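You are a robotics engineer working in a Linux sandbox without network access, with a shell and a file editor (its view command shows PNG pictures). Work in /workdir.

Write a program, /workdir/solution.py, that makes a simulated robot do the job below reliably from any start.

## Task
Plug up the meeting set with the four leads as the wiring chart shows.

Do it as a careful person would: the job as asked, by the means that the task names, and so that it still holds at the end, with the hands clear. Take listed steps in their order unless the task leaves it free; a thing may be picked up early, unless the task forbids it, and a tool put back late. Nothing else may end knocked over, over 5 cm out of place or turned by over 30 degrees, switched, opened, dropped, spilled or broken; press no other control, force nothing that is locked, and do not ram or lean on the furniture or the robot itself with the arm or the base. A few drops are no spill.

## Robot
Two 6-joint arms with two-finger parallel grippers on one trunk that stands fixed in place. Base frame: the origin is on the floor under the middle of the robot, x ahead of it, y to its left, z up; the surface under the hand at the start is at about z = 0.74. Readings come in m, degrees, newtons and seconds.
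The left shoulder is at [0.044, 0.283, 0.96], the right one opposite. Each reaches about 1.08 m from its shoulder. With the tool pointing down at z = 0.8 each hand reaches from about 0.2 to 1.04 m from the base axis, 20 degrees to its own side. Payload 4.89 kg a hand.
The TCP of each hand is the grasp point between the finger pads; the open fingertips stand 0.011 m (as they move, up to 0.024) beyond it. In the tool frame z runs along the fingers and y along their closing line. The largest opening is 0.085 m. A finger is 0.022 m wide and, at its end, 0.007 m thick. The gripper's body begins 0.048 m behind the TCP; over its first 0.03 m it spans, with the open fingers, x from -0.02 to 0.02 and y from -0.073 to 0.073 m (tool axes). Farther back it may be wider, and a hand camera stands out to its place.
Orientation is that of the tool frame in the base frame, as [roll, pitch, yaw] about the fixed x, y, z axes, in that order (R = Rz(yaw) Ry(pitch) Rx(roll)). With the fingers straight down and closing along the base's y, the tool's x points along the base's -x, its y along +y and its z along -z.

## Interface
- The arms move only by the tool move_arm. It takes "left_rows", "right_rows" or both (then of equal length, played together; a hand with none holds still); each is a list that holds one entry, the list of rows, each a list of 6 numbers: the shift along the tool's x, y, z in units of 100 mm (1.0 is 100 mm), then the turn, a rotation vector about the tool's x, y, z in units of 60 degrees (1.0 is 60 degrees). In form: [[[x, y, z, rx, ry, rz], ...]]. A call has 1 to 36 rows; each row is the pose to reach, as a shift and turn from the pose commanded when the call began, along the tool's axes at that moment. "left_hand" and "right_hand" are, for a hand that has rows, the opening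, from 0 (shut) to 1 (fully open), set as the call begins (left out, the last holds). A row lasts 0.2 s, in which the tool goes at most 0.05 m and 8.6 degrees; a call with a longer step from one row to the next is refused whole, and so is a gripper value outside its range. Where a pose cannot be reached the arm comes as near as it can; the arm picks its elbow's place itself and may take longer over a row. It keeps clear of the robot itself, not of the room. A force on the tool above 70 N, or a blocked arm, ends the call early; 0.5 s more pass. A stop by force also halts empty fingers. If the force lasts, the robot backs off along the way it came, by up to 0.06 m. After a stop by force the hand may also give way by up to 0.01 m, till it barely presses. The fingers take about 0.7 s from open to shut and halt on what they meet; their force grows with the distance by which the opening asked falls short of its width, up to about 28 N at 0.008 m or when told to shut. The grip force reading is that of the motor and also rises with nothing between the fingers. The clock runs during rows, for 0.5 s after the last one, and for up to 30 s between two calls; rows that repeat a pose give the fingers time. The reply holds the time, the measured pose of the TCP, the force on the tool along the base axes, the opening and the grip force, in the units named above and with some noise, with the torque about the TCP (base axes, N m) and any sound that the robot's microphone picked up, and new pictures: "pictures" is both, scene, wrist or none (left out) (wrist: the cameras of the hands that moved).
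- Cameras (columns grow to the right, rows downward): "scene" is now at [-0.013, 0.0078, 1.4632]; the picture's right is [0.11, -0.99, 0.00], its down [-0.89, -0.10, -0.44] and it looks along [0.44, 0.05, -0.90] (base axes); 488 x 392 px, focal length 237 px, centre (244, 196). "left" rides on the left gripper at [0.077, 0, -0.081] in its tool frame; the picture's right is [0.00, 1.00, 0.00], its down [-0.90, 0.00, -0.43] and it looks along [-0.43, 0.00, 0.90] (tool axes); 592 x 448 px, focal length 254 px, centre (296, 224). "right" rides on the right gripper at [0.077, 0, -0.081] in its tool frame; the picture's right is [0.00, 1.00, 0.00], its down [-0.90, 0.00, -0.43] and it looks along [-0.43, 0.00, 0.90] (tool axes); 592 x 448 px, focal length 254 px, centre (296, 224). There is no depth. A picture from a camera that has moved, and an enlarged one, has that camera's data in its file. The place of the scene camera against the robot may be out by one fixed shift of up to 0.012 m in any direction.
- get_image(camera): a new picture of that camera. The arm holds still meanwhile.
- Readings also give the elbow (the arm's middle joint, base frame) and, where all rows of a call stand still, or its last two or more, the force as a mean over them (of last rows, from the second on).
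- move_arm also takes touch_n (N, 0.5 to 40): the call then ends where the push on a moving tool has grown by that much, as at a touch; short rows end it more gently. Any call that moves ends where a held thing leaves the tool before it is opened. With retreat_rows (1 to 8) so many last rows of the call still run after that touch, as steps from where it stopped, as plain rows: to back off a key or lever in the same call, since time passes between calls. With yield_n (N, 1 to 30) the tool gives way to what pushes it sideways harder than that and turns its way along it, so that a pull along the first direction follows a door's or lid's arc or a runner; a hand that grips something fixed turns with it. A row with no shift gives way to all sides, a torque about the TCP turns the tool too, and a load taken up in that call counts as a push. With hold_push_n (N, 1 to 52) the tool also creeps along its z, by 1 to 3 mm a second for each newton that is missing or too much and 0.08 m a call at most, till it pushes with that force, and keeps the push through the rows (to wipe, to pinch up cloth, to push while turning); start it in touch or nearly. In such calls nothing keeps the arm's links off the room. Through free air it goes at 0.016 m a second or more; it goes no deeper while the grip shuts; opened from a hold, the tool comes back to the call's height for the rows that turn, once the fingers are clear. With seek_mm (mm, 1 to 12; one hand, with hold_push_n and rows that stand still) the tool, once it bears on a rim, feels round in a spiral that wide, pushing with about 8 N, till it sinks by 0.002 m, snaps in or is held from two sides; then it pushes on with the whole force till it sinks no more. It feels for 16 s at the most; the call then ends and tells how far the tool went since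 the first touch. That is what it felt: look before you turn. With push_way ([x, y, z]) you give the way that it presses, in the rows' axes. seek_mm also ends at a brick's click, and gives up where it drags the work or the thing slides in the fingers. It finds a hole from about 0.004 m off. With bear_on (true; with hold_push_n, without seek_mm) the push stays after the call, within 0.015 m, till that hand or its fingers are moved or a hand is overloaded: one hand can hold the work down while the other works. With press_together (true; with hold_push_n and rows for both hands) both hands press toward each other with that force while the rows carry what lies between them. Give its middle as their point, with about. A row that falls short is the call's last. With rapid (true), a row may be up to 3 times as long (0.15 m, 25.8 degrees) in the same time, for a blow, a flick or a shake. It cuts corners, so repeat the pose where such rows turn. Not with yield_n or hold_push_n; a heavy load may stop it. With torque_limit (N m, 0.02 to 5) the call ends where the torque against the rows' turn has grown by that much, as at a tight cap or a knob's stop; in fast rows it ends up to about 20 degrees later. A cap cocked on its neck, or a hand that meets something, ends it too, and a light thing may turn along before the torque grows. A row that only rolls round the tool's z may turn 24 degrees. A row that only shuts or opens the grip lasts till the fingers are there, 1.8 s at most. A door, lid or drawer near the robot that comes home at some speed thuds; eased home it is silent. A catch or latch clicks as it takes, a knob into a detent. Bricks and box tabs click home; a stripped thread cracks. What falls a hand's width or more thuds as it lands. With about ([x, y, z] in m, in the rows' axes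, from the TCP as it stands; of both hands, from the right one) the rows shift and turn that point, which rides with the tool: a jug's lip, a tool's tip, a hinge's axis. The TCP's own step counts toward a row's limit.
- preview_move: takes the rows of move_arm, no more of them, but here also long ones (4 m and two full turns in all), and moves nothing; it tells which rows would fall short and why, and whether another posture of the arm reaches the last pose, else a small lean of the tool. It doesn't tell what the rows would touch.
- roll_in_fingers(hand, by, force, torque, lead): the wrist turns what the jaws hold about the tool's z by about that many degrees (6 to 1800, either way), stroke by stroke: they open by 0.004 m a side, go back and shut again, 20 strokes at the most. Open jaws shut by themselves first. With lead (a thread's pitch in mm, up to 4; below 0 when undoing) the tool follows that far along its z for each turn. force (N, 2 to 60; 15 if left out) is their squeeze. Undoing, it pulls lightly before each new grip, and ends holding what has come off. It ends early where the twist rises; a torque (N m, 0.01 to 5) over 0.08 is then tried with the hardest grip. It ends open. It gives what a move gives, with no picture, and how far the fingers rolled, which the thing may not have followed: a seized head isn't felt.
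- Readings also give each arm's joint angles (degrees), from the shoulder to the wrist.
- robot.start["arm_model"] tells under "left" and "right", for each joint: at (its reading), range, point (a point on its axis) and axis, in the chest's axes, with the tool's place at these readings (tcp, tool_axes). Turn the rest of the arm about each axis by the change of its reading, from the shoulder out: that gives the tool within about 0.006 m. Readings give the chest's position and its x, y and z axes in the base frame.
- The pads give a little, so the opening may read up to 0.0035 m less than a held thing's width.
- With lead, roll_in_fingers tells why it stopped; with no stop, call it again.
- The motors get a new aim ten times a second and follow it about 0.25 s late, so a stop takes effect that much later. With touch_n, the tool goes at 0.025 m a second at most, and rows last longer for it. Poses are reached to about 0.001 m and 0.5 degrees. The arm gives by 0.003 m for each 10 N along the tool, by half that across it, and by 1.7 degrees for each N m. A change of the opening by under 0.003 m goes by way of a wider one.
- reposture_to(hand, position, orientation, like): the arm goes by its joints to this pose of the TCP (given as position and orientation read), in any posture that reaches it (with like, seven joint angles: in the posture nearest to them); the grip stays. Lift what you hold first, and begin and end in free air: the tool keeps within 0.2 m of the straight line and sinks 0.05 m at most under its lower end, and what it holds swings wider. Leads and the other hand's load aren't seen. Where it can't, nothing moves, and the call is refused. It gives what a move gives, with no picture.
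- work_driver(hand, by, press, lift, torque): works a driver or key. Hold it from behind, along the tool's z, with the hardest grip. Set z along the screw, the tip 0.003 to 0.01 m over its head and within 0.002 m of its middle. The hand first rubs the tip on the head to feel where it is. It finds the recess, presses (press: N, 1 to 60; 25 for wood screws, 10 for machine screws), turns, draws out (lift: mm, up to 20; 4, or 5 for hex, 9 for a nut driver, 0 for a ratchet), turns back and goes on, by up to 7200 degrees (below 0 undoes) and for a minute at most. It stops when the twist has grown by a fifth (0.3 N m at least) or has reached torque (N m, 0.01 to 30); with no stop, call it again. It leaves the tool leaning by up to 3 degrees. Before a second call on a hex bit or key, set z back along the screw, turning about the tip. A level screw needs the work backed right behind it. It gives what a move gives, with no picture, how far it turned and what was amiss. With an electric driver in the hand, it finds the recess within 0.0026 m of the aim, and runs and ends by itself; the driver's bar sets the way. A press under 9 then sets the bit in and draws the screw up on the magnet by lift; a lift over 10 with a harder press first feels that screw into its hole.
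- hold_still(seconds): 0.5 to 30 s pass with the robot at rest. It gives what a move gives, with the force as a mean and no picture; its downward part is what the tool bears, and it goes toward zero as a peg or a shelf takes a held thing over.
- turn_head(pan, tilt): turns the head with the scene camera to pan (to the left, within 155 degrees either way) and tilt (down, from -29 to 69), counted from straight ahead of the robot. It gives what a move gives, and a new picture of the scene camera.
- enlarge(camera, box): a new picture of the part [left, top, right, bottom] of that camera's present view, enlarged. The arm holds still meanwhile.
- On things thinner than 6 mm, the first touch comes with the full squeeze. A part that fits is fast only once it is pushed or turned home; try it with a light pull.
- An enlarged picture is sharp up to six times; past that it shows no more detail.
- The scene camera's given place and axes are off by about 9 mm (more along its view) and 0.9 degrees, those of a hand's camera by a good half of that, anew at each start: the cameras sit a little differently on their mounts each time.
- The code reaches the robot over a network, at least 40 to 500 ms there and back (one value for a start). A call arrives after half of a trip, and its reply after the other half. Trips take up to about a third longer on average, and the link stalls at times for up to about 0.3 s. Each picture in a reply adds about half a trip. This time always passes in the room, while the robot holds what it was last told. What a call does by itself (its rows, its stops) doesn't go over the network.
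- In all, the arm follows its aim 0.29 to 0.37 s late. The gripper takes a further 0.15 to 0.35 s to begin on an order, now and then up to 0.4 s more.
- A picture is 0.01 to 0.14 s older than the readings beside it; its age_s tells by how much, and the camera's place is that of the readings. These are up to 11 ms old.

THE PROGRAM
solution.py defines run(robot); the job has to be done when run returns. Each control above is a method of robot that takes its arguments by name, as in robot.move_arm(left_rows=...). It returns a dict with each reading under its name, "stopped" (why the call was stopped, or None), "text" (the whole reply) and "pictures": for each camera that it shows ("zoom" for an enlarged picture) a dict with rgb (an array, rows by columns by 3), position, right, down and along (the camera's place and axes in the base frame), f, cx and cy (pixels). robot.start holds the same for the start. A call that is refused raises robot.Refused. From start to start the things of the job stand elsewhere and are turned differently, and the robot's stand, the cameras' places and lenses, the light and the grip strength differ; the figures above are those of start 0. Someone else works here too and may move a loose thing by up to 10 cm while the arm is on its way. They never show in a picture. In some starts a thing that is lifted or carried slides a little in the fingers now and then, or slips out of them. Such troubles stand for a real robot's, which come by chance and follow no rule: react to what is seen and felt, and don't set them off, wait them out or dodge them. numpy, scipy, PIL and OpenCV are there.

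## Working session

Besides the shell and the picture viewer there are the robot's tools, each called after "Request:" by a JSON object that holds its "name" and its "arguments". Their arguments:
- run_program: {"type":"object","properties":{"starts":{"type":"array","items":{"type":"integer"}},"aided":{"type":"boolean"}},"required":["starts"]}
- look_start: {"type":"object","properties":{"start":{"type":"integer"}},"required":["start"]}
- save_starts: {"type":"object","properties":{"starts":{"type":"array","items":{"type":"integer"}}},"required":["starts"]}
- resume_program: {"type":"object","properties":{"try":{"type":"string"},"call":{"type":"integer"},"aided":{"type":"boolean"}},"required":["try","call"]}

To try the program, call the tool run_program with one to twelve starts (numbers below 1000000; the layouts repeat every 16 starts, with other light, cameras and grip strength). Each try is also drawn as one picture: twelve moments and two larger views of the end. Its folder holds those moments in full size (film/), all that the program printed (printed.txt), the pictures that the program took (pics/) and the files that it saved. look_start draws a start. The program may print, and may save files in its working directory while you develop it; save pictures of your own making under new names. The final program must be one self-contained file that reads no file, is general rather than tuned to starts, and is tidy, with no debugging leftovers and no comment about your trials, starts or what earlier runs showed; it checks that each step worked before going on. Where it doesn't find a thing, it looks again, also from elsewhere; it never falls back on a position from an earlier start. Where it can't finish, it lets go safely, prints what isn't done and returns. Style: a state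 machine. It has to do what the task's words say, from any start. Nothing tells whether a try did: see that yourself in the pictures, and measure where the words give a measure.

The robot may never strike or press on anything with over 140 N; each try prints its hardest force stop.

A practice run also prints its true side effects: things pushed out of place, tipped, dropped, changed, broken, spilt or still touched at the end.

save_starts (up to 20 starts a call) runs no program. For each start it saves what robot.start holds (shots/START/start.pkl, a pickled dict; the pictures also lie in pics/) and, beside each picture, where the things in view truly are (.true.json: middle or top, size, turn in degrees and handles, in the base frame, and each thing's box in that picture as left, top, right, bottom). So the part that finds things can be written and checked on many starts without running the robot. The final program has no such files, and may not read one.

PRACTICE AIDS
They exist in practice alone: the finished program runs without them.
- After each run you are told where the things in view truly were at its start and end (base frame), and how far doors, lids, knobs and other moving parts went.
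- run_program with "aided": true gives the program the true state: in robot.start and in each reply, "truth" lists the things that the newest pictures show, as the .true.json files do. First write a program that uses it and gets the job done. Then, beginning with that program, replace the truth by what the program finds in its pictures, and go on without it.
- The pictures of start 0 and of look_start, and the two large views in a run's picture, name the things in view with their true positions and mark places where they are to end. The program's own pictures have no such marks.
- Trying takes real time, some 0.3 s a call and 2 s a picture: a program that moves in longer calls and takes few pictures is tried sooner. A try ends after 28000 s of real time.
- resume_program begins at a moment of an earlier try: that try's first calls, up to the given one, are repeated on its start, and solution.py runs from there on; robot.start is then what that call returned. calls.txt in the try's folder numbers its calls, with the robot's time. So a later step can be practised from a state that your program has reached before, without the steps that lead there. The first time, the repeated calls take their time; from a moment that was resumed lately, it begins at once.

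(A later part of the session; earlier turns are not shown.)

```bash
cd /workdir && cat src/c_set.py src/d_plugs.py
```

```text
# ---------------------------------------------------------------- seeing the devices

def level_grid(low, high, z, step):
    """Points of a level plane; the array's rows run along x and its columns along y."""
    x, y = np.meshgrid(np.arange(low[0], high[0], step), np.arange(low[1], high[1], step), indexing="ij")
    return np.stack([x, y, np.full_like(x, z)], -1)


def grey_of(view):
    return view.rgb.astype(np.float32).mean(2)


def find_row(view, low, high, height, yaws):
    """The row of devices whose hub lies between `low` and `high`, found by the pattern of
    its eight dark sockets, or None."""
    step, spare = 0.001, np.array([0.10, 0.31])
    corner = np.asarray(low) - spare
    best, best_score = None, 0.0
    for z in height + np.array([-0.012, -0.006, 0.0, 0.006, 0.012]):
        grid = level_grid(corner, np.asarray(high) + spare, z, step)
        pixels = view.project(grid)
        level = cv2.blur(view.sample(grey_of(view), pixels), (5, 2))
        flanks = [np.roll(level, shift, (0, 1)) for shift in ((0, 13), (0, -13), (11, 0), (11, 8), (11, -8))]
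        around = np.min(flanks, 0)
        middle = np.maximum(np.roll(level, 2, 1), np.roll(level, -2, 1))
        dash = np.clip((around - middle) / (around + 15.0), 0.0, 0.4) * (view.margin(pixels) > 0)
        dash = cv2.blur(cv2.dilate(dash.astype(np.float32), np.ones((4, 5), np.uint8)), (3, 3))
        edge, count = np.round(spare / step).astype(int), np.round((np.asarray(high) - low) / step).astype(int)
        for yaw in yaws:
            starts = edge + np.round(np.outer(SOCKET_PLACES, heading(yaw + 90.0)[:2]) / step).astype(int)
            each = np.stack([dash[i:i + count[0], j:j + count[1]] for i, j in starts])
            score = np.sqrt(each).mean(0)
            i, j = np.unravel_index(score.argmax(), score.shape)
            if score[i, j] > best_score and np.sum(each[:, i, j] > 0.08) >= 7:
                best_score = score[i, j]
                best = Row(view.on_level(pixels[edge[0] + i, edge[1] + j], height), float(yaw))
    return best if best_score > 0.38 else None


def measure_socket(view, row, near, half_width=0.021, half_height=0.014):
    """The middle of the dark opening near a point of the devices' faces and its width and
    height, or None."""
    step = 0.00025
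    y, z = np.meshgrid(np.arange(-half_width, half_width, step), np.arange(-half_height, half_height, step))
    patch = near + np.stack([np.zeros_like(y), y, z], -1) @ row.axes.T
    pixels = view.project(patch)
    sight = row.axes.T @ (near - view.place)
    if sight[0] < 0.4 * np.linalg.norm(sight) or view.margin(view.project(near)) < 12:
        return None
    face = cv2.GaussianBlur(view.sample(grey_of(view), pixels), (0, 0), 1.0)
    light = cv2.morphologyEx(face, cv2.MORPH_CLOSE, np.ones((45, 75), np.uint8))
    shade = face / (light + 1.0)
    darkest = np.percentile(shade, 2.5)
    if darkest > 0.7:
        return None
    count, labels, stats, _ = cv2.connectedComponentsWithStats((shade < (darkest + 0.92) / 2).astype(np.uint8))
    found = []
    for label in range(1, count):
        left, top, wide, high, area = stats[label]
        inside = left > 0 and top > 0 and left + wide < y.shape[1] and top + high < y.shape[0]
        if inside and 0.0095 < wide * step < 0.019 and 0.0035 < high * step < 0.012 and area > 0.72 * wide * high:
            blob = labels == label
            found.append((patch[blob].mean(0), np.sqrt(12.0) * np.array([y[blob].std(), z[blob].std()])))
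    return min(found, key=lambda item: np.linalg.norm(item[0] - near), default=None)


FAULT_SPREAD = np.array([0.006, 0.006, 0.006, 0.012, 0.012, 0.012, 0.01])


def calibrate(pictures, row):
    """A hand camera's error and the row's true frame, from pictures of the sockets taken from
    several sides. Gives None if the pictures do not agree on them."""
    fault = np.zeros(7)
    for sweep in range(3):
        sightings = []
        for picture in pictures:
            view = View(picture, fault)
            found = {k: measure_socket(view, row, place) for k, place in enumerate(row.sockets())}
            found = {k: item[0] for k, item in found.items() if item}
            if len(found) >= 2:
                sightings.append((picture, list(found), view.project(list(found.values()))))
        if len(sightings) < 4:
            return None

        def misses(values):
            sockets = Row(values[7:10], values[10]).sockets()
            errors = [(View(picture, values[:7]).project(sockets[ks]) - pixels).ravel() / 0.25
                      for picture, ks, pixels in sightings]
            return np.concatenate([*errors, values[:7] / FAULT_SPREAD])

        fit = least_squares(misses, [*fault, *row.origin, row.yaw], loss="soft_l1" if sweep == 0 else "cauchy",
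                            x_scale=[*FAULT_SPREAD, 0.005, 0.005, 0.005, 1.0])
        fault, row = fit.x[:7], Row(fit.x[7:10], float(fit.x[10]))
    agreeing = np.abs(fit.fun[:-7]) < 2.5
    if agreeing.sum() < 44 or agreeing.mean() < 0.8:
        return None
    return fault, row


# ---------------------------------------------------------------- seeing the leads

BODY_LENGTH = 0.030
BODY_ROUNDING = 0.002
BOOT_LENGTH = 0.010
BOOT_RADII = (0.00425, 0.00305)
TAIL = BODY_LENGTH / 2 + BOOT_LENGTH     # from the middle of the body to the bare cable
CABLE_RADIUS = 0.0024
CABLE_LENGTH = 0.33
# Width and height of a plug's coloured body, and the length of its metal tip.
PLUG_SIZES = {"blue": (0.015, 0.013, 0.013), "yellow": (0.017, 0.011, 0.009),
              "red": (0.017, 0.011, 0.009), "green": (0.021, 0.012, 0.009)}


@dataclass(frozen=True)
class Plug:
    """A plug: the middle of its body, and its axes (to the tip, across the broad side, up)."""
    colour: str
    place: np.ndarray
    axes: np.ndarray

    @property
    def half(self):
        return np.array([BODY_LENGTH, *PLUG_SIZES[self.colour][:2]]) / 2

    @property
    def width(self):
        return PLUG_SIZES[self.colour][0]

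    @property
    def nose(self):
        """From the middle of the body to the end of the tip."""
        return BODY_LENGTH / 2 + PLUG_SIZES[self.colour][2]

    @property
    def angles(self):
        """Heading, dip of the tip, and roll."""
        yaw, dip, roll = Rotation.from_matrix(self.axes).as_euler("ZYX", degrees=True)
        return np.array([yaw, dip, wrap(2 * roll) / 2])

    def to_base(self, local):
        return self.place + np.asarray(local, float) @ self.axes.T

    def along(self, distance):
        return self.place + distance * self.axes[:, 0]

    def changed(self, by):
        """Shifted and turned (in radians) in its own axes."""
        return Plug(self.colour, self.to_base(by[:3]), self.axes @ Rotation.from_rotvec(by[3:]).as_matrix())

    def carried(self, start, end):
        """Where it is once the tool that holds it has gone from one pose to another."""
        swing = end.axes @ start.axes.T
        return Plug(self.colour, end.place + swing @ (self.place - start.place), swing @ self.axes)

    def surroundings(self, reach):
        return self.place + box_corners(-np.full(3, reach), np.full(3, reach))


def tint_of(view, colour):
    """How much each pixel has a lead's colour: about 1 on the lead and 0 on grey things."""
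    rgb = cv2.GaussianBlur(view.rgb.astype(np.float32), (0, 0), 0.7)
    pale = rgb.min(2)
    r, g, b = np.moveaxis(rgb / (np.median(rgb[pale >= np.percentile(pale, 70)], 0) + 1.0), 2, 0)
    excess = {"blue": np.minimum(b - g, b - r) / 0.42,
              "yellow": (np.minimum(r, g) - b - 0.7 * np.maximum(g - r, 0) - 0.09) / 0.46,
              "red": np.minimum(r - g, r - b) / 0.54,
              "green": np.minimum(g - r, 1.4 * (g - b)) / 0.48}[colour]
    return np.clip(excess / (np.maximum(np.maximum(r, g), b) + 0.1), 0.0, 1.0).astype(np.float32)


def distance_to_segment(points, start, end):
    span = end - start
    share = np.clip((points - start) @ span / max(span @ span, 1e-12), 0.0, 1.0)
    return np.linalg.norm(points - start - share[..., None] * span, axis=-1)


def rings(*pairs):
    """Points on circles about a plug's axis, each given by its place along it and its radius."""
    angles = np.linspace(0.0, 2 * np.pi, 24, endpoint=False)
    return np.array([[x, radius * np.cos(a), radius * np.sin(a)] for x, radius in pairs for a in angles])


BALL = rings(*((np.sin(a), np.cos(a)) for a in np.radians(np.arange(-90, 91, 22.5))))


def rim_of(plug, view, points):
    """The outline in a view of a convex part of a plug, in the plug's axes: points along it,
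    their outward directions, and a test for points that the part hides or backs."""
    hull = points[cv2.convexHull(view.project(plug.to_base(points)).astype(np.float32), returnPoints=False)[:, 0]]
    eye = (view.place - plug.place) @ plug.axes
    spans = np.roll(hull, -1, 0) - hull
    normals = np.cross(hull - eye, spans)
    lengths = np.linalg.norm(normals, axis=1) + 1e-15
    normals *= (np.sign(normals @ (eye - points.mean(0))) / lengths)[:, None]
    way = np.concatenate([[0.0], np.cumsum(lengths)]) / np.linalg.norm(eye)
    side, share = np.divmod(np.interp(np.arange(0.0003, way[-1], 0.0006), way, np.arange(len(way))), 1.0)
    side = side.astype(int)
    return (hull[side] + share[:, None] * spans[side], normals[side],
            lambda others: np.all((others - eye) @ normals.T < 0.0003, axis=1))


def outline_of(plug, view, held):
    """Points of a plug's body and boot, in its own axes, that make its outline in a view, and
    for each the picture's step for a metre outward. Held, its sides do not count."""
    rear = -BODY_LENGTH / 2
    corners = box_corners(BODY_ROUNDING - plug.half, plug.half - BODY_ROUNDING)
    body, body_out, in_body = rim_of(plug, view, (corners[:, None] + BODY_ROUNDING * BALL).reshape(-1, 3))
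    boot, boot_out, in_boot = rim_of(plug, view, rings((rear, BOOT_RADII[0]), (rear - BOOT_LENGTH, BOOT_RADII[1])))
    *_, in_cable = rim_of(plug, view, rings((rear - BOOT_LENGTH, CABLE_RADIUS), (rear - 0.03, 0.004)))
    on_body = ~in_boot(body) & ~in_cable(body) & ~(held & (np.abs(body[:, 0]) < 0.0128))
    on_boot = ~in_body(boot) & ~in_cable(boot)
    points = np.concatenate([body[on_body], boot[on_boot]])
    outward = np.concatenate([body_out[on_body], boot_out[on_boot]])
    return points, (view.project(plug.to_base(points + 0.001 * outward)) - view.project(plug.to_base(points))) / 0.001


def edges_of(plug, view, tint, reach, held):
    """The outline's points at which the colour ends within `reach`, their outward steps, the
    pixels where it ends, and the number of points tried."""
    points, steps = outline_of(plug, view, held)
    pixels = view.project(plug.to_base(points))
    offsets = np.linspace(-reach, reach, 41)
    profiles = view.sample(tint, pixels[:, None] + offsets[:, None] * steps[:, None])
    level = np.maximum(0.5 * (profiles.max(1) + profiles.min(1)), 0.25)
    falls = (profiles[:, :-1] >= level[:, None]) & (profiles[:, 1:] < level[:, None])
    nearest = np.where(falls, np.abs(offsets[:-1]), np.inf).argmin(1)
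    each = np.arange(len(points))
    found = falls[each, nearest] & (np.ptp(profiles, axis=1) > 0.3) & (view.margin(pixels) > 3)
    inner, outer = profiles[each, nearest], profiles[each, nearest + 1]
    offset = offsets[nearest] + (offsets[1] - offsets[0]) * (inner - level) / np.maximum(inner - outer, 1e-6)
    return points[found], steps[found], (pixels + offset[:, None] * steps)[found], len(points)


def fit_plug(view, guess, spread, turns=((0.0, 0.0),), held=False):
    """The pose at which a plug's outline lies best on its colour's edge, and the share of the
    outline that does. `spread` tells how far it may be from the guess: three shifts and three
    turns in its own axes. The search starts from each roll and dip in `turns`."""
    spread = np.concatenate([spread[:3], np.radians(spread[3:])])
    tint = tint_of(view, guess.colour)

    def gaps(plug, points, steps, pixels, _):
        return np.sum((view.project(plug.to_base(points)) - pixels) * steps, 1) / np.sum(steps ** 2, 1)

    def misses(change, edges, scale):
        off = gaps(guess.changed(change), *edges) / scale
        return np.concatenate([np.sign(off) * np.sqrt(np.log1p(off ** 2)), change / spread])

    def fitted(change):
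        for reach in (0.006, 0.004, 0.003, 0.002, 0.0012, 0.0012):
            edges = edges_of(guess.changed(change), view, tint, reach, held)
            change = least_squares(misses, change, x_scale=spread, max_nfev=6, args=(edges, reach / 5)).x
        plug = guess.changed(change)
        return plug, np.exp(-(gaps(plug, *edges) / 0.0005) ** 2).sum() / edges[3]

    best = guess, 0.0
    for roll, dip in turns:
        if best[1] < 0.96:
            best = max(best, fitted(np.radians([0.0, 0.0, 0.0, roll, dip, 0.0])), key=lambda result: result[1])
    return best


def lying(colour, place, yaw, row):
    """A plug that lies flat on the table under a point."""
    return Plug(colour, np.array([*place[:2], row.table + PLUG_SIZES[colour][1] / 2]), turn("z", yaw))


def level_points(along, across):
    return np.array(list(itertools.product(along, across, [0.0])))


class TableMap:
    """The leads' colours on the table before the devices, seen from above in the row's frame."""
    STEP = 0.001
    LINK = 0.008

    def __init__(self, views, row, low=(-0.36, -0.42), high=(0.02, 0.42)):
        self.views, self.row, self.low = views, row, np.array(low)
        self.level = row.table + 0.006
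        self.points = row.to_base(level_grid(low, high, self.level - row.origin[2], self.STEP))
        self.tints = {colour: np.zeros(self.points.shape[:2], np.float32) for colour in COLOURS}
        best = np.zeros(self.points.shape[:2])
        for view in views:
            pixels = view.project(self.points)
            margin = view.margin(pixels)
            for colour, tint in self.tints.items():
                tint[margin > best] = view.sample(tint_of(view, colour), pixels)[margin > best]
            best = np.maximum(best, margin)

    def at(self, image, points):
        cells = (self.row.to_local(points)[..., :2] - self.low) / self.STEP
        return ndimage.map_coordinates(image, np.moveaxis(cells, -1, 0), order=1, mode="constant")

    def shows_at(self, point):
        """Where the map shows a point that is above the table."""
        view = max(self.views, key=lambda view: view.margin(view.project(point)))
        return view.on_level(view.project(point), self.level)

    def cover(self, points, but=None):
        """The share of these points that leads lie on, but for the lead of one colour."""
        tints = [self.at(tint, points) for colour, tint in self.tints.items() if colour != but]
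        return float(np.mean(np.max(tints, 0) > 0.45))

    def plugs(self, colour, besides):
        """What looks like a plug of this colour, the likeliest first, besides the known ones."""
        known = [self.shows_at(plug.place) for plug in besides if plug.colour == colour]
        tint = self.tints[colour]
        width = PLUG_SIZES[colour][0]
        thick = cv2.distanceTransform((tint > 0.45).astype(np.uint8), cv2.DIST_L2, 5) * self.STEP
        labels, count = ndimage.label(thick > 0.0046)
        broad = cv2.dilate((thick > 0.017).astype(np.uint8), np.ones((61, 61), np.uint8)) > 0
        body = level_points(np.linspace(-0.013, 0.013, 7), np.linspace(0.002 - width / 2, width / 2 - 0.002, 4))
        boot = level_points(np.linspace(-0.028, -0.020, 4), [-0.001, 0.001])
        beside = level_points(np.linspace(-0.012, 0.012, 5), [-0.005 - width / 2, 0.005 + width / 2])
        shoulders = level_points([-0.021, -0.024], [-0.008, 0.008])
        ahead = level_points([0.020, 0.023, 0.026], [-0.005, 0.0, 0.005])
        yaws = np.arange(0.0, 360.0, 7.5)
        turns = np.array([turn("z", yaw) for yaw in yaws])
        found = []
        for label in range(1, count + 1):
            core = (labels == label) & ~broad
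            if core.sum() < 12:
                continue
            middles = self.points[core][::max(2, core.sum() // 100)]
            body_tint, boot_tint, *bare = (
                self.at(tint, middles[:, None, None] + np.einsum("yij,pj->ypi", turns, part)).mean(-1)
                for part in (body, boot, beside, shoulders, ahead))
            score = body_tint + 0.4 * boot_tint - np.tensordot([0.6, 0.3, 0.5], bare, 1)
            for _ in range(2):
                i, k = np.unravel_index(score.argmax(), score.shape)
                if score[i, k] > 0.62 and all(np.linalg.norm(middles[i] - place) > 0.018 for place in known):
                    found.append((score[i, k], lying(colour, middles[i], yaws[k], self.row)))
                ends = middles[i] + np.outer([-0.025, 0.015], turns[k][:, 0])
                score[distance_to_segment(middles, *ends) < 0.011] = 0.0
        return [plug for _, plug in sorted(found, key=lambda item: -item[0])]

    def cable_from(self, plug):
        """Points a link apart along the cable that leaves a plug, as far as it is long."""
        others = np.max([tint for colour, tint in self.tints.items() if colour != plug.colour], 0)
        gain = np.maximum(cv2.GaussianBlur(self.tints[plug.colour], (0, 0), 1.5), 0.2 * others)
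        bends = np.radians(np.arange(-27.0, 28.0, 9.0))
        paths = self.shows_at(plug.along(-TAIL))[None, None]
        ways, scores = np.radians([plug.angles[0] + 180.0]), np.zeros(1)
        for _ in range(int(CABLE_LENGTH / self.LINK)):
            ways = (ways[:, None] + bends).ravel()
            links = self.LINK * np.stack([np.cos(ways), np.sin(ways), 0.0 * ways], 1)
            paths = np.repeat(paths, len(bends), 0)
            ends = paths[:, -1] + links
            scores = (scores[:, None] - 1.2 * bends ** 2).ravel() + self.at(gain, ends) + self.at(gain, ends - links / 2)
            order = np.argsort(-scores)
            cells = np.round(np.column_stack([ends[order, :2] / 0.002, ways[order] / 0.15]))
            keep = order[np.sort(np.unique(cells, axis=0, return_index=True)[1])[:400]]
            paths, ways, scores = np.concatenate([paths[keep], ends[keep, None]], 1), ways[keep], scores[keep]
        return paths[0]
```

```bash
cd /workdir && cat src/e_chart.py src/f_plan.py
```

```text
# ---------------------------------------------------------------- reading the chart

def read_chart(view, row):
    """The lead's colour for each socket, or None. The chart draws the devices in the order in
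    which they stand, so a line across its eight upright strokes meets the colours in turn."""
    pixels = np.stack(np.meshgrid(np.arange(view.size[0]), np.arange(view.size[1])), -1) + 0.5
    beyond_row = row.to_local(view.on_level(pixels, row.table))[..., 0] > 0.08
    strokes = np.stack([cv2.morphologyEx(tint_of(view, colour), cv2.MORPH_TOPHAT, np.ones((1, 21), np.uint8))
                        for colour in COLOURS]) * beyond_row
    colour_at = np.where(strokes.max(0) > 0.3, strokes.argmax(0) + 1, 0).astype(np.uint8)
    pale = view.rgb.min(2)
    paper = pale > 0.6 * np.percentile(pale, 90)
    columns = np.arange(view.size[0])
    votes = Counter()
    for slope, level in itertools.product(np.arange(-0.3, 0.31, 0.05), range(0, view.size[1], 2)):
        rows = np.clip(np.round(level + slope * (columns - view.size[0] / 2)).astype(int), 0, view.size[1] - 1)
        line = colour_at[rows, columns]
        starts = np.flatnonzero((line[1:] != line[:-1]) & (line[1:] > 0)) + 1
        for first in range(len(starts) - 7):
            met = starts[first:first + 8]
            twice_each = np.all(np.bincount(line[met], minlength=5)[1:] == 2)
            evenly = np.diff(met).max() < 3.5 * np.diff(met).min()
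            if twice_each and evenly and paper[rows, columns][met[0]:met[-1]].mean() > 0.6:
                votes[tuple(COLOURS[k - 1] for k in line[met])] += 1
    if not votes:
        return None
    wiring, count = votes.most_common(1)[0]
    if count < 10 or count < 0.7 * sum(votes.values()):
        return None
    upright = view.axes[:, 0] @ row.axes[:, 1] < 0.0
    return wiring if upright else wiring[::-1]


# ---------------------------------------------------------------- planning

PARK = {hand: Pose(np.array([0.28, 0.69 * SIDE[hand], 1.08])) for hand in HANDS}
TRAVEL_HEIGHT = 0.19           # of the TCP above the table: the fingers clear every device
CARRY_HEIGHT = 0.060           # of a carried plug above the table
LOOK_GAP = 0.020               # from a plug's tip to its socket while both are measured
PUSH_GAP = 0.007               # and as the push begins
PLAY = 0.005                   # between an open finger and a plug
PINCH_OPENING = 0.016          # of the fingers over a cable

# In the row's frame: the least x, the least and greatest y, and the top of what stands there.
FIXTURES = ((0.000, -0.340, 0.320, 0.030),      # the devices' boxes
            (0.004, -0.193, -0.117, 0.117),     # the camera
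            (0.009, -0.330, -0.204, 0.055),     # the screen's foot
            (0.030, -0.330, -0.204, 0.095),     # the screen
            (0.110, -0.450, 0.450, 0.240))      # the chart
FREE_TABLE = np.array([[-0.258, -0.375], [0.0, 0.335]])


def aim(target, yaw, lean, distance):
    """The pose in which a hand's camera looks straight at a point from this far."""
    axes = Pose(np.zeros(3), yaw, lean).axes
    camera = target - distance * (axes @ CAMERA_AXES_ON_TOOL)[:, 2]
    return Pose(camera - axes @ CAMERA_ON_TOOL, yaw, lean)


def plug_at(row, socket, colour, gap=None):
    """A plug in line with a socket: home, or with its tip this far before the face."""
    plug = Plug(colour, row.sockets()[socket], row.axes)
    return replace(plug, place=plug.along(-BODY_LENGTH / 2 if gap is None else -plug.nose - gap))


def grip_on(plug, lean, row, near_yaw):
    """The pose that takes a plug by its narrow sides, leaning this much against its axis."""
    yaw, dip, _ = plug.angles
    pose = Pose(plug.along(-0.002), near_yaw + wrap(yaw - near_yaw), lean - np.clip(dip, -15.0, 15.0))
    pose = pose.shifted((0.003 - FINGER_REACH) * pose.axes[:, 2])
    lowest = pose.place[2] + FINGER_REACH * pose.axes[2, 2] - FINGER_HALF_WIDTH * abs(pose.axes[2, 0])
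    return pose.shifted(UP * max(0.0, row.table + 0.0012 - lowest))


def pose_that_brings(plug, pose, goal):
    """The pose that brings a plug, now held at `pose`, to `goal`."""
    swing = goal.axes @ plug.axes.T
    return Pose.from_axes(goal.place + swing @ (pose.place - plug.place), swing @ pose.axes, goal.angles[0])


def between_fingers(plug, pose):
    """A plug as the shut fingers set it: midway between them and square to them."""
    across = pose.axes[:, 1]
    forward = plug.axes[:, 0] - (plug.axes[:, 0] @ across) * across
    forward /= np.linalg.norm(forward)
    place = plug.place - ((plug.place - pose.place) @ across) * across
    return Plug(plug.colour, place, np.stack([forward, across, np.cross(forward, across)], 1))


def carry_path(plug, grip, row, goal):
    """Poses that lift a held plug, take it over the other leads and lower it to `goal`."""
    height, ahead = row.table + CARRY_HEIGHT, row.axes[:, 0]
    end = pose_that_brings(plug, grip, goal)
    room = 0.05 + 0.045 * min(1.0, abs(grip.yaw - row.yaw) / 70.0)
    lifted = grip.shifted(UP * max(0.01, height - plug.place[2]))
    backed = lifted.shifted(-ahead * max(0.0, row.to_local(plug.place)[0] + room))
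    over = end.shifted(UP * (height - goal.place[2]) - ahead * max(0.0, row.to_local(goal.place)[0] + room))
    return [lifted, backed, over, end]


def bent_cable(start, place, side, yaw=None):
    """How a springy cable runs that leaves the plug `start`, curls to one side (1 is the left)
    and ends in a plug at `place`, which is free to turn unless its yaw is given. Gives points
    along the cable and that plug's heading."""
    links = np.append(np.full(22, CABLE_LENGTH / 22), TAIL)
    root, first = start.along(-TAIL), start.angles[0] + 180.0

    def misses(angles):
        reach = root + links @ heading(angles).T - place
        clamp = 0.0 if yaw is None else wrap(angles[-1] - yaw)
        return np.concatenate([np.diff(angles, prepend=first), 10000.0 * reach[:2], [clamp]])

    angles = least_squares(misses, first - side * np.linspace(0.0, 180.0, len(links)), method="lm", ftol=1e-4).x
    halves = np.repeat((links * heading(angles)).T[:-1] / 2, 2, axis=0)
    return root + np.cumsum(np.vstack([np.zeros(3), halves]), 0), angles[-1]


def gaps_between(points, others):
    """For each point, the level distance to the nearest of the others."""
    return np.linalg.norm(points[:, None, :2] - others[:, :2], axis=2).min(1)


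def way_along(curve):
    return np.concatenate([[0.0], np.cumsum(np.linalg.norm(np.diff(curve, axis=0), axis=1))])


def headings_along(curve):
    """The heading at each point of a curve, without jumps of a full turn."""
    ways = np.gradient(ndimage.uniform_filter1d(curve, 3, axis=0, mode="nearest"), axis=0)
    return np.degrees(np.unwrap(np.arctan2(ways[:, 1], ways[:, 0])))


def finger_marks(place, yaw, inner, outer):
    """Points of the table to both sides of a line, under fingers that come down astride it."""
    across = np.linspace(inner, outer, 6)
    return place + level_points(np.linspace(-0.013, 0.010, 9), [*across, *-across]) @ turn("z", yaw).T


def crowding(plug, table, play):
    """The shares of the places beside a plug, where the fingers come down, and of its top that
    other leads lie on."""
    marks = finger_marks(plug.place, plug.angles[0], plug.width / 2 + 0.002, plug.width / 2 + play + 0.008)
    top = plug.to_base(level_points(np.linspace(-0.014, 0.020, 12), np.linspace(-0.006, 0.006, 5)))
    return table.cover(marks, but=plug.colour), table.cover(top, but=plug.colour)


def tethered(pose, root, length):
    """The pose, brought in so that its fingertips are no farther than this from a point."""
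    span = pose.place - FINGER_REACH * UP - root
    level = np.sqrt(max(length ** 2 - span[2] ** 2, 0.0))
    return pose.shifted(span * [1.0, 1.0, 0.0] * min(0.0, level / np.linalg.norm(span[:2]) - 1.0))


def hand_points(pose, opening):
    """Points in and on a hand, with the room between its fingers."""
    z = np.arange(FINGER_REACH, -0.15, -0.008)
    levels = (-0.15, -0.10, -0.078, -0.048, -0.018, -0.010)
    half_x = np.interp(z, levels, (0.042, 0.040, 0.022, 0.020, 0.014, FINGER_HALF_WIDTH))
    half_y = np.interp(z, levels, (0.045, 0.060, 0.073, 0.070, opening / 2 + 0.018, opening / 2 + 0.007))
    sections = level_points([-1.0, 0.0, 1.0], np.linspace(-1.0, 1.0, 9))
    body = sections * np.stack([half_x, half_y, z], 1)[:, None] + z[:, None, None] * UP
    camera = CAMERA_ON_TOOL + box_corners(np.full(3, -0.024), np.full(3, 0.024))
    return pose.place + np.concatenate([body.reshape(-1, 3), camera]) @ pose.axes.T


@dataclass
class End:
    """An end of a lead that is not home: its socket, its plug if that is seen, and the lead's
    other plug and socket."""
    colour: str
    socket: int
    plug: Plug
    partner: Plug
    partner_socket: int

    @property
    def outward(self):
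        """1 if this end belongs to the left of its partner, else -1."""
        return 1.0 if self.socket < self.partner_socket else -1.0


@dataclass
class Lead:
    """A lead as it lies, or as it is foreseen to lie once more of its plugs are home."""
    plugs: dict                # by socket
    loose: frozenset           # the sockets whose plugs are not home
    cable: np.ndarray          # from its left plug to its right one
    doubt: float = 0.0         # how far it may lie from there


class Work(Enum):
    SEAT = auto()              # take the plug home
    SET_ASIDE = auto()         # move it out of another plug's way
    FREE = auto()              # draw it into the open by its cable


@dataclass
class Plan:
    work: Work
    end: End
    grip: Pose = None
    path: list = None
    goal: Plug = None
    hand: str = None
    lean: float = 0.0
    misses: int = 0


def shading(row, socket, place):
    """From 0 to 1: how much a plug that is home keeps the fingers from one on the table."""
    x, y, _ = row.to_local(place)
    return float(np.interp(abs(y - SOCKET_PLACES[socket]), (0.028, 0.040), (1, 0)) * np.interp(x, (-0.105, -0.075), (0, 1)))


def hindrance(row, plug, doubt, other):
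    """How much another lead is in the way of the fingers that take a plug."""
    body = np.array([plug.along(k) for k in (-0.012, 0.0, 0.012)])
    doubt += other.doubt
    cost = np.interp(gaps_between(body, other.cable).min(), (0.013, 0.024 + doubt), (1.5, 0.0))
    for socket, its in other.plugs.items():
        if socket in other.loose:
            cost += np.interp(gaps_between(body, its.place[None]).min(), (0.024, 0.034 + doubt), (2.0, 0.0))
        else:
            cost += 3.0 * shading(row, socket, plug.place)
    return cost


def after_seating(row, lead, socket):
    """How a lead will lie once this plug of it is home too."""
    colour, other = lead.plugs[socket].colour, sum(lead.plugs) - socket
    home, partner = plug_at(row, socket, colour), lead.plugs[other]
    side = 1.0 if other < socket else -1.0
    if other not in lead.loose:
        cable, _ = bent_cable(home, partner.place, side, row.yaw)
        return Lead({socket: home, other: partner}, frozenset(), cable[::-int(side)], 0.006)
    origin, start, gap = row.to_local([home.place, lead.plugs[socket].place, partner.place])[:, :2]
    gap = gap - origin
    gap += np.interp(np.linalg.norm(gap), (0.10, 0.20), (0.33, 0.08)) * (origin - start)
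    gap[1] = side * max(side * gap[1], 0.065)
    place = row.to_base([*(origin + gap * min(1.0, 0.29 / np.linalg.norm(gap))), 0.0])
    cable, yaw = bent_cable(home, place, side)
    return Lead({socket: home, other: lying(colour, place, yaw, row)}, frozenset([other]), cable[::-int(side)], 0.012)


class Desk:
    """What is known of the leads, and what is best done with them next."""
    EASY = 1.2

    def __init__(self, row, wiring):
        self.row, self.wiring = row, wiring
        self.seated = set()
        self.map = None
        self.ends = []
        self.leads = {}
        self.setbacks = []
        self.moves = Counter()

    def seated_plugs(self):
        return [plug_at(self.row, socket, self.wiring[socket]) for socket in self.seated]

    def update(self, views):
        """Find the loose plugs and the cables. `leads` then holds, for each lead whose plugs are
        both seen, how it lies and will lie, by the set of its sockets that are still empty."""
        self.map = TableMap(views, self.row)
        self.ends, self.leads = [], {}
        for colour in COLOURS:
            pair = [k for k, wanted in enumerate(self.wiring) if wanted == colour]
            free = [k for k in pair if k not in self.seated]
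            loose = [plug for plug in self.map.plugs(colour, self.seated_plugs()) if self.on_table(plug.place)][:len(free)]
            if loose and len(free) == 2:
                headings = headings_along(self.map.cable_from(loose[0]))
                free = free if headings[-1] > headings[0] else free[::-1]
            plugs = {k: plug_at(self.row, k, colour) for k in pair if k in self.seated} | dict(zip(free, loose))
            self.ends += [End(colour, k, plugs.get(k), plugs.get(sum(pair) - k), sum(pair) - k) for k in free]
            if len(plugs) == 2:
                cable = self.map.cable_from(plugs[pair[0]]) if pair[1] in free else self.map.cable_from(plugs[pair[1]])[::-1]
                stages = [Lead(plugs, frozenset(free), cable)]
                for stage in stages:
                    stages += [after_seating(self.row, stage, k) for k in stage.loose]
                self.leads[colour] = {stage.loose: stage for stage in stages}

    def on_table(self, point):
        local = self.row.to_local(point)[:2]
        return bool(np.all((local > FREE_TABLE[0]) & (local < FREE_TABLE[1])))

    def clear(self, points, margin=0.002):
        """Whether these points keep off the devices and out from under the plugs that are home."""
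        seated = [(-TAIL - 0.022, *(SOCKET_PLACES[k] + PLUG_SIZES[self.wiring[k]][0] * np.array([-0.5, 0.5])), 0.007)
                  for k in self.seated]
        front, right, left, top = np.array([*FIXTURES, *seated]).T
        x, y, z = self.row.to_local(points).T[..., None]
        return not np.any((x > front - margin) & (y > right - margin) & (y < left + margin) & (z < top + margin))

    def fits(self, poses, opening):
        """Whether a hand can go through these poses."""
        steps = [step for one, other in zip(poses, poses[1:]) for step in one.steps_to(other, 0.02, 15.0)]
        return all(self.clear(hand_points(pose, opening)) for pose in (poses[0], *steps))

    def note_setback(self, plan):
        self.setbacks.append((plan.work is Work.FREE, plan.end.socket, plan.grip.place))

    def setbacks_at(self, end, place, by_cable=False):
        return sum(by_cable == was_cable and end.socket == socket and np.linalg.norm((place - there)[:2]) < 0.02
                   for was_cable, socket, there in self.setbacks)

    def taking_cost(self, end):
        beside, over = crowding(end.plug, self.map, PLAY)
        return 7.0 * beside + 20.0 * over + 1.1 * self.setbacks_at(end, end.plug.place)

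    def order_costs(self):
        """For each empty socket: how troublesome the rest of the job will be if it is done next."""
        def stage(colour, empty):
            return frozenset(k for k in empty if self.wiring[k] == colour)

        @cache
        def own_cost(socket, loose):
            lead = self.leads[self.wiring[socket]][loose]
            other = sum(lead.plugs) - socket
            place = lead.plugs[socket].place
            if other not in loose:
                return 3.0 * shading(self.row, other, place) + 1.5 * (not self.on_table(place))
            gap = self.row.to_local(lead.plugs[other].place)[1] - SOCKET_PLACES[socket]
            return np.interp(gap * np.sign(socket - other), (0.0, 0.06, 0.11, 0.27, 0.36), (2.5, 0.6, 0.0, 0.0, 1.2))

        @cache
        def cost_from(socket, loose, colour, its_loose):
            stages = self.leads[self.wiring[socket]]
            lead, now, other = stages[loose], stages[max(stages, key=len)], self.leads[colour][its_loose]
            way = 1 if socket == min(lead.plugs) else -1
            cable = lead.cable[::way]
            on_top = other.doubt or self.map.at(self.map.tints[colour], now.cable).max() > 0.45
            crossing = way_along(cable)[gaps_between(cable, other.cable) < 0.008].min(initial=1.0)
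            dragging = np.interp(crossing, (0.08, 0.30), (1.3 if its_loose else 0.3, 0.0)) if on_top else 0.0
            return hindrance(self.row, lead.plugs[socket], lead.doubt, other) + dragging + 0.25 * (len(its_loose) == 1)

        @cache
        def total(socket, empty):
            loose = stage(self.wiring[socket], empty)
            rest = empty - {socket}
            return (own_cost(socket, loose) + min((total(k, rest) for k in rest), default=0.0)
                    + sum(cost_from(socket, loose, colour, stage(colour, empty))
                          for colour in self.leads if colour != self.wiring[socket]))

        empty = frozenset(end.socket for end in self.ends if end.colour in self.leads)
        return {socket: total(socket, empty) for socket in empty}

    def easy_plans(self):
        """Plugs that can be taken home as they lie, each after those that it would bury."""
        order = self.order_costs()
        ready = [end for end in self.ends if end.socket in order and self.taking_cost(end) < self.EASY]
        for end in sorted(ready, key=lambda end: order[end.socket] + self.taking_cost(end)):
            for other in ready:
                if other.colour != end.colour and self.moves[other.socket] < 2 and shading(self.row, end.socket, other.plug.place) > 0.4:
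                    yield Plan(Work.SET_ASIDE, other)
            yield Plan(Work.SEAT, end)

    def hard_plans(self):
        """Everything else that could be done, the most promising first."""
        options = [(self.taking_cost(end), Plan(Work.SEAT, end)) for end in self.ends if end.plug]
        for end in self.ends:
            options += [(1.7 + 0.7 * self.moves[end.socket] + 12.0 * rest, Plan(Work.FREE, end, grip, path))
                        for rest, grip, path in self.pinches(end)]
        return [plan for _, plan in sorted(options, key=lambda option: option[0])]

    def free_spots(self, end, start):
        """Places to lay an end's plug on where it can be taken again, the best first, each with
        the way that its cable will run."""
        partner = end.partner or plug_at(self.row, end.partner_socket, end.colour)
        anchor = self.row.to_local(partner.place)
        clearing = level_points(np.linspace(-0.03, 0.03, 13), np.linspace(-0.03, 0.03, 13))
        done = [stages[frozenset()] for colour, stages in self.leads.items() if colour != end.colour]
        spots = []
        for x, y in itertools.product(np.arange(-0.17, -0.06, 0.02), np.arange(-0.32, 0.30, 0.015)):
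            spot = lying(end.colour, self.row.to_base([x, y, 0.0]), self.row.yaw, self.row)
            gap = end.outward * (y - anchor[1])
            if gap > 0.04 and np.hypot(x - anchor[0], gap) < 0.26:
                cost = (25.0 * self.map.cover(spot.place + clearing, but=end.colour)
                        + sum(hindrance(self.row, spot, 0.012, lead) for lead in done)
                        + 10.0 * np.linalg.norm((spot.place - start)[:2]) + 25.0 * max(0.0, 0.085 - gap))
                spots.append((cost, spot.place))
        for _, place in sorted(spots, key=lambda item: item[0])[:25]:
            cable, yaw = bent_cable(partner, place, end.outward)
            yield lying(end.colour, place, yaw, self.row), cable

    def pinches(self, end):
        """Ways to draw an end's plug into the open: the length of cable beyond the fingers, the
        pose that pinches it and the poses that follow."""
        if not (end.partner or end.plug):
            return
        cable = self.map.cable_from(end.partner) if end.partner else self.map.cable_from(end.plug)[::-1]
        way, headings = way_along(cable), headings_along(cable)
        length = CABLE_LENGTH
        if end.plug:
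            misses = gaps_between(cable, end.plug.along(-TAIL)[None])
            length = way[misses.argmin()] + misses.min() if misses.min() < 0.04 else length
        _, laid = next(self.free_spots(end, cable[-1]), (None, cable))
        laid_way, laid_headings = way_along(laid), headings_along(laid)
        low = self.row.table + FINGER_REACH + 0.0008
        for k in np.flatnonzero((way > 0.10) & (way < length - 0.010)):
            place, rest = cable[k], length - way[k]
            own = self.map.at(self.map.tints[end.colour], cable[k - 1:k + 2]).min()
            beside = self.map.cover(finger_marks(place, headings[k], 0.0055, PINCH_OPENING / 2 + 0.008))
            across = self.map.cover(cable[k - 2:k + 3], but=end.colour)
            if own < 0.4 or beside > 0.02 or across or not self.on_table(place) or self.setbacks_at(end, place, True):
                continue
            j = np.abs(laid_way[-1] - laid_way - rest).argmin()
            swing = (laid_headings[j] - laid_headings[0]) - (headings[k] - headings[0])
            swing += wrap(laid_headings[j] - headings[k] - swing)
            yaw = wrap(2.0 * headings[k] + swing) / 2 - swing / 2
            high = low + (0.035 if end.plug else np.clip(rest, 0.035, 0.4 * way[k]))
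            grip, goal = Pose(place, yaw).at_height(low), Pose(laid[j], yaw + swing).at_height(low + 0.003)
            drawn = grip.shifted(0.008 * UP - 0.035 * heading(headings[k]))
            path = [grip.shifted(0.006 * UP), drawn, drawn.at_height(high), goal.at_height(high), goal]
            slack = max(0.8 * way[k], np.linalg.norm(place - cable[0]))
            yield rest, grip, [tethered(pose, cable[0], slack) for pose in path]
```

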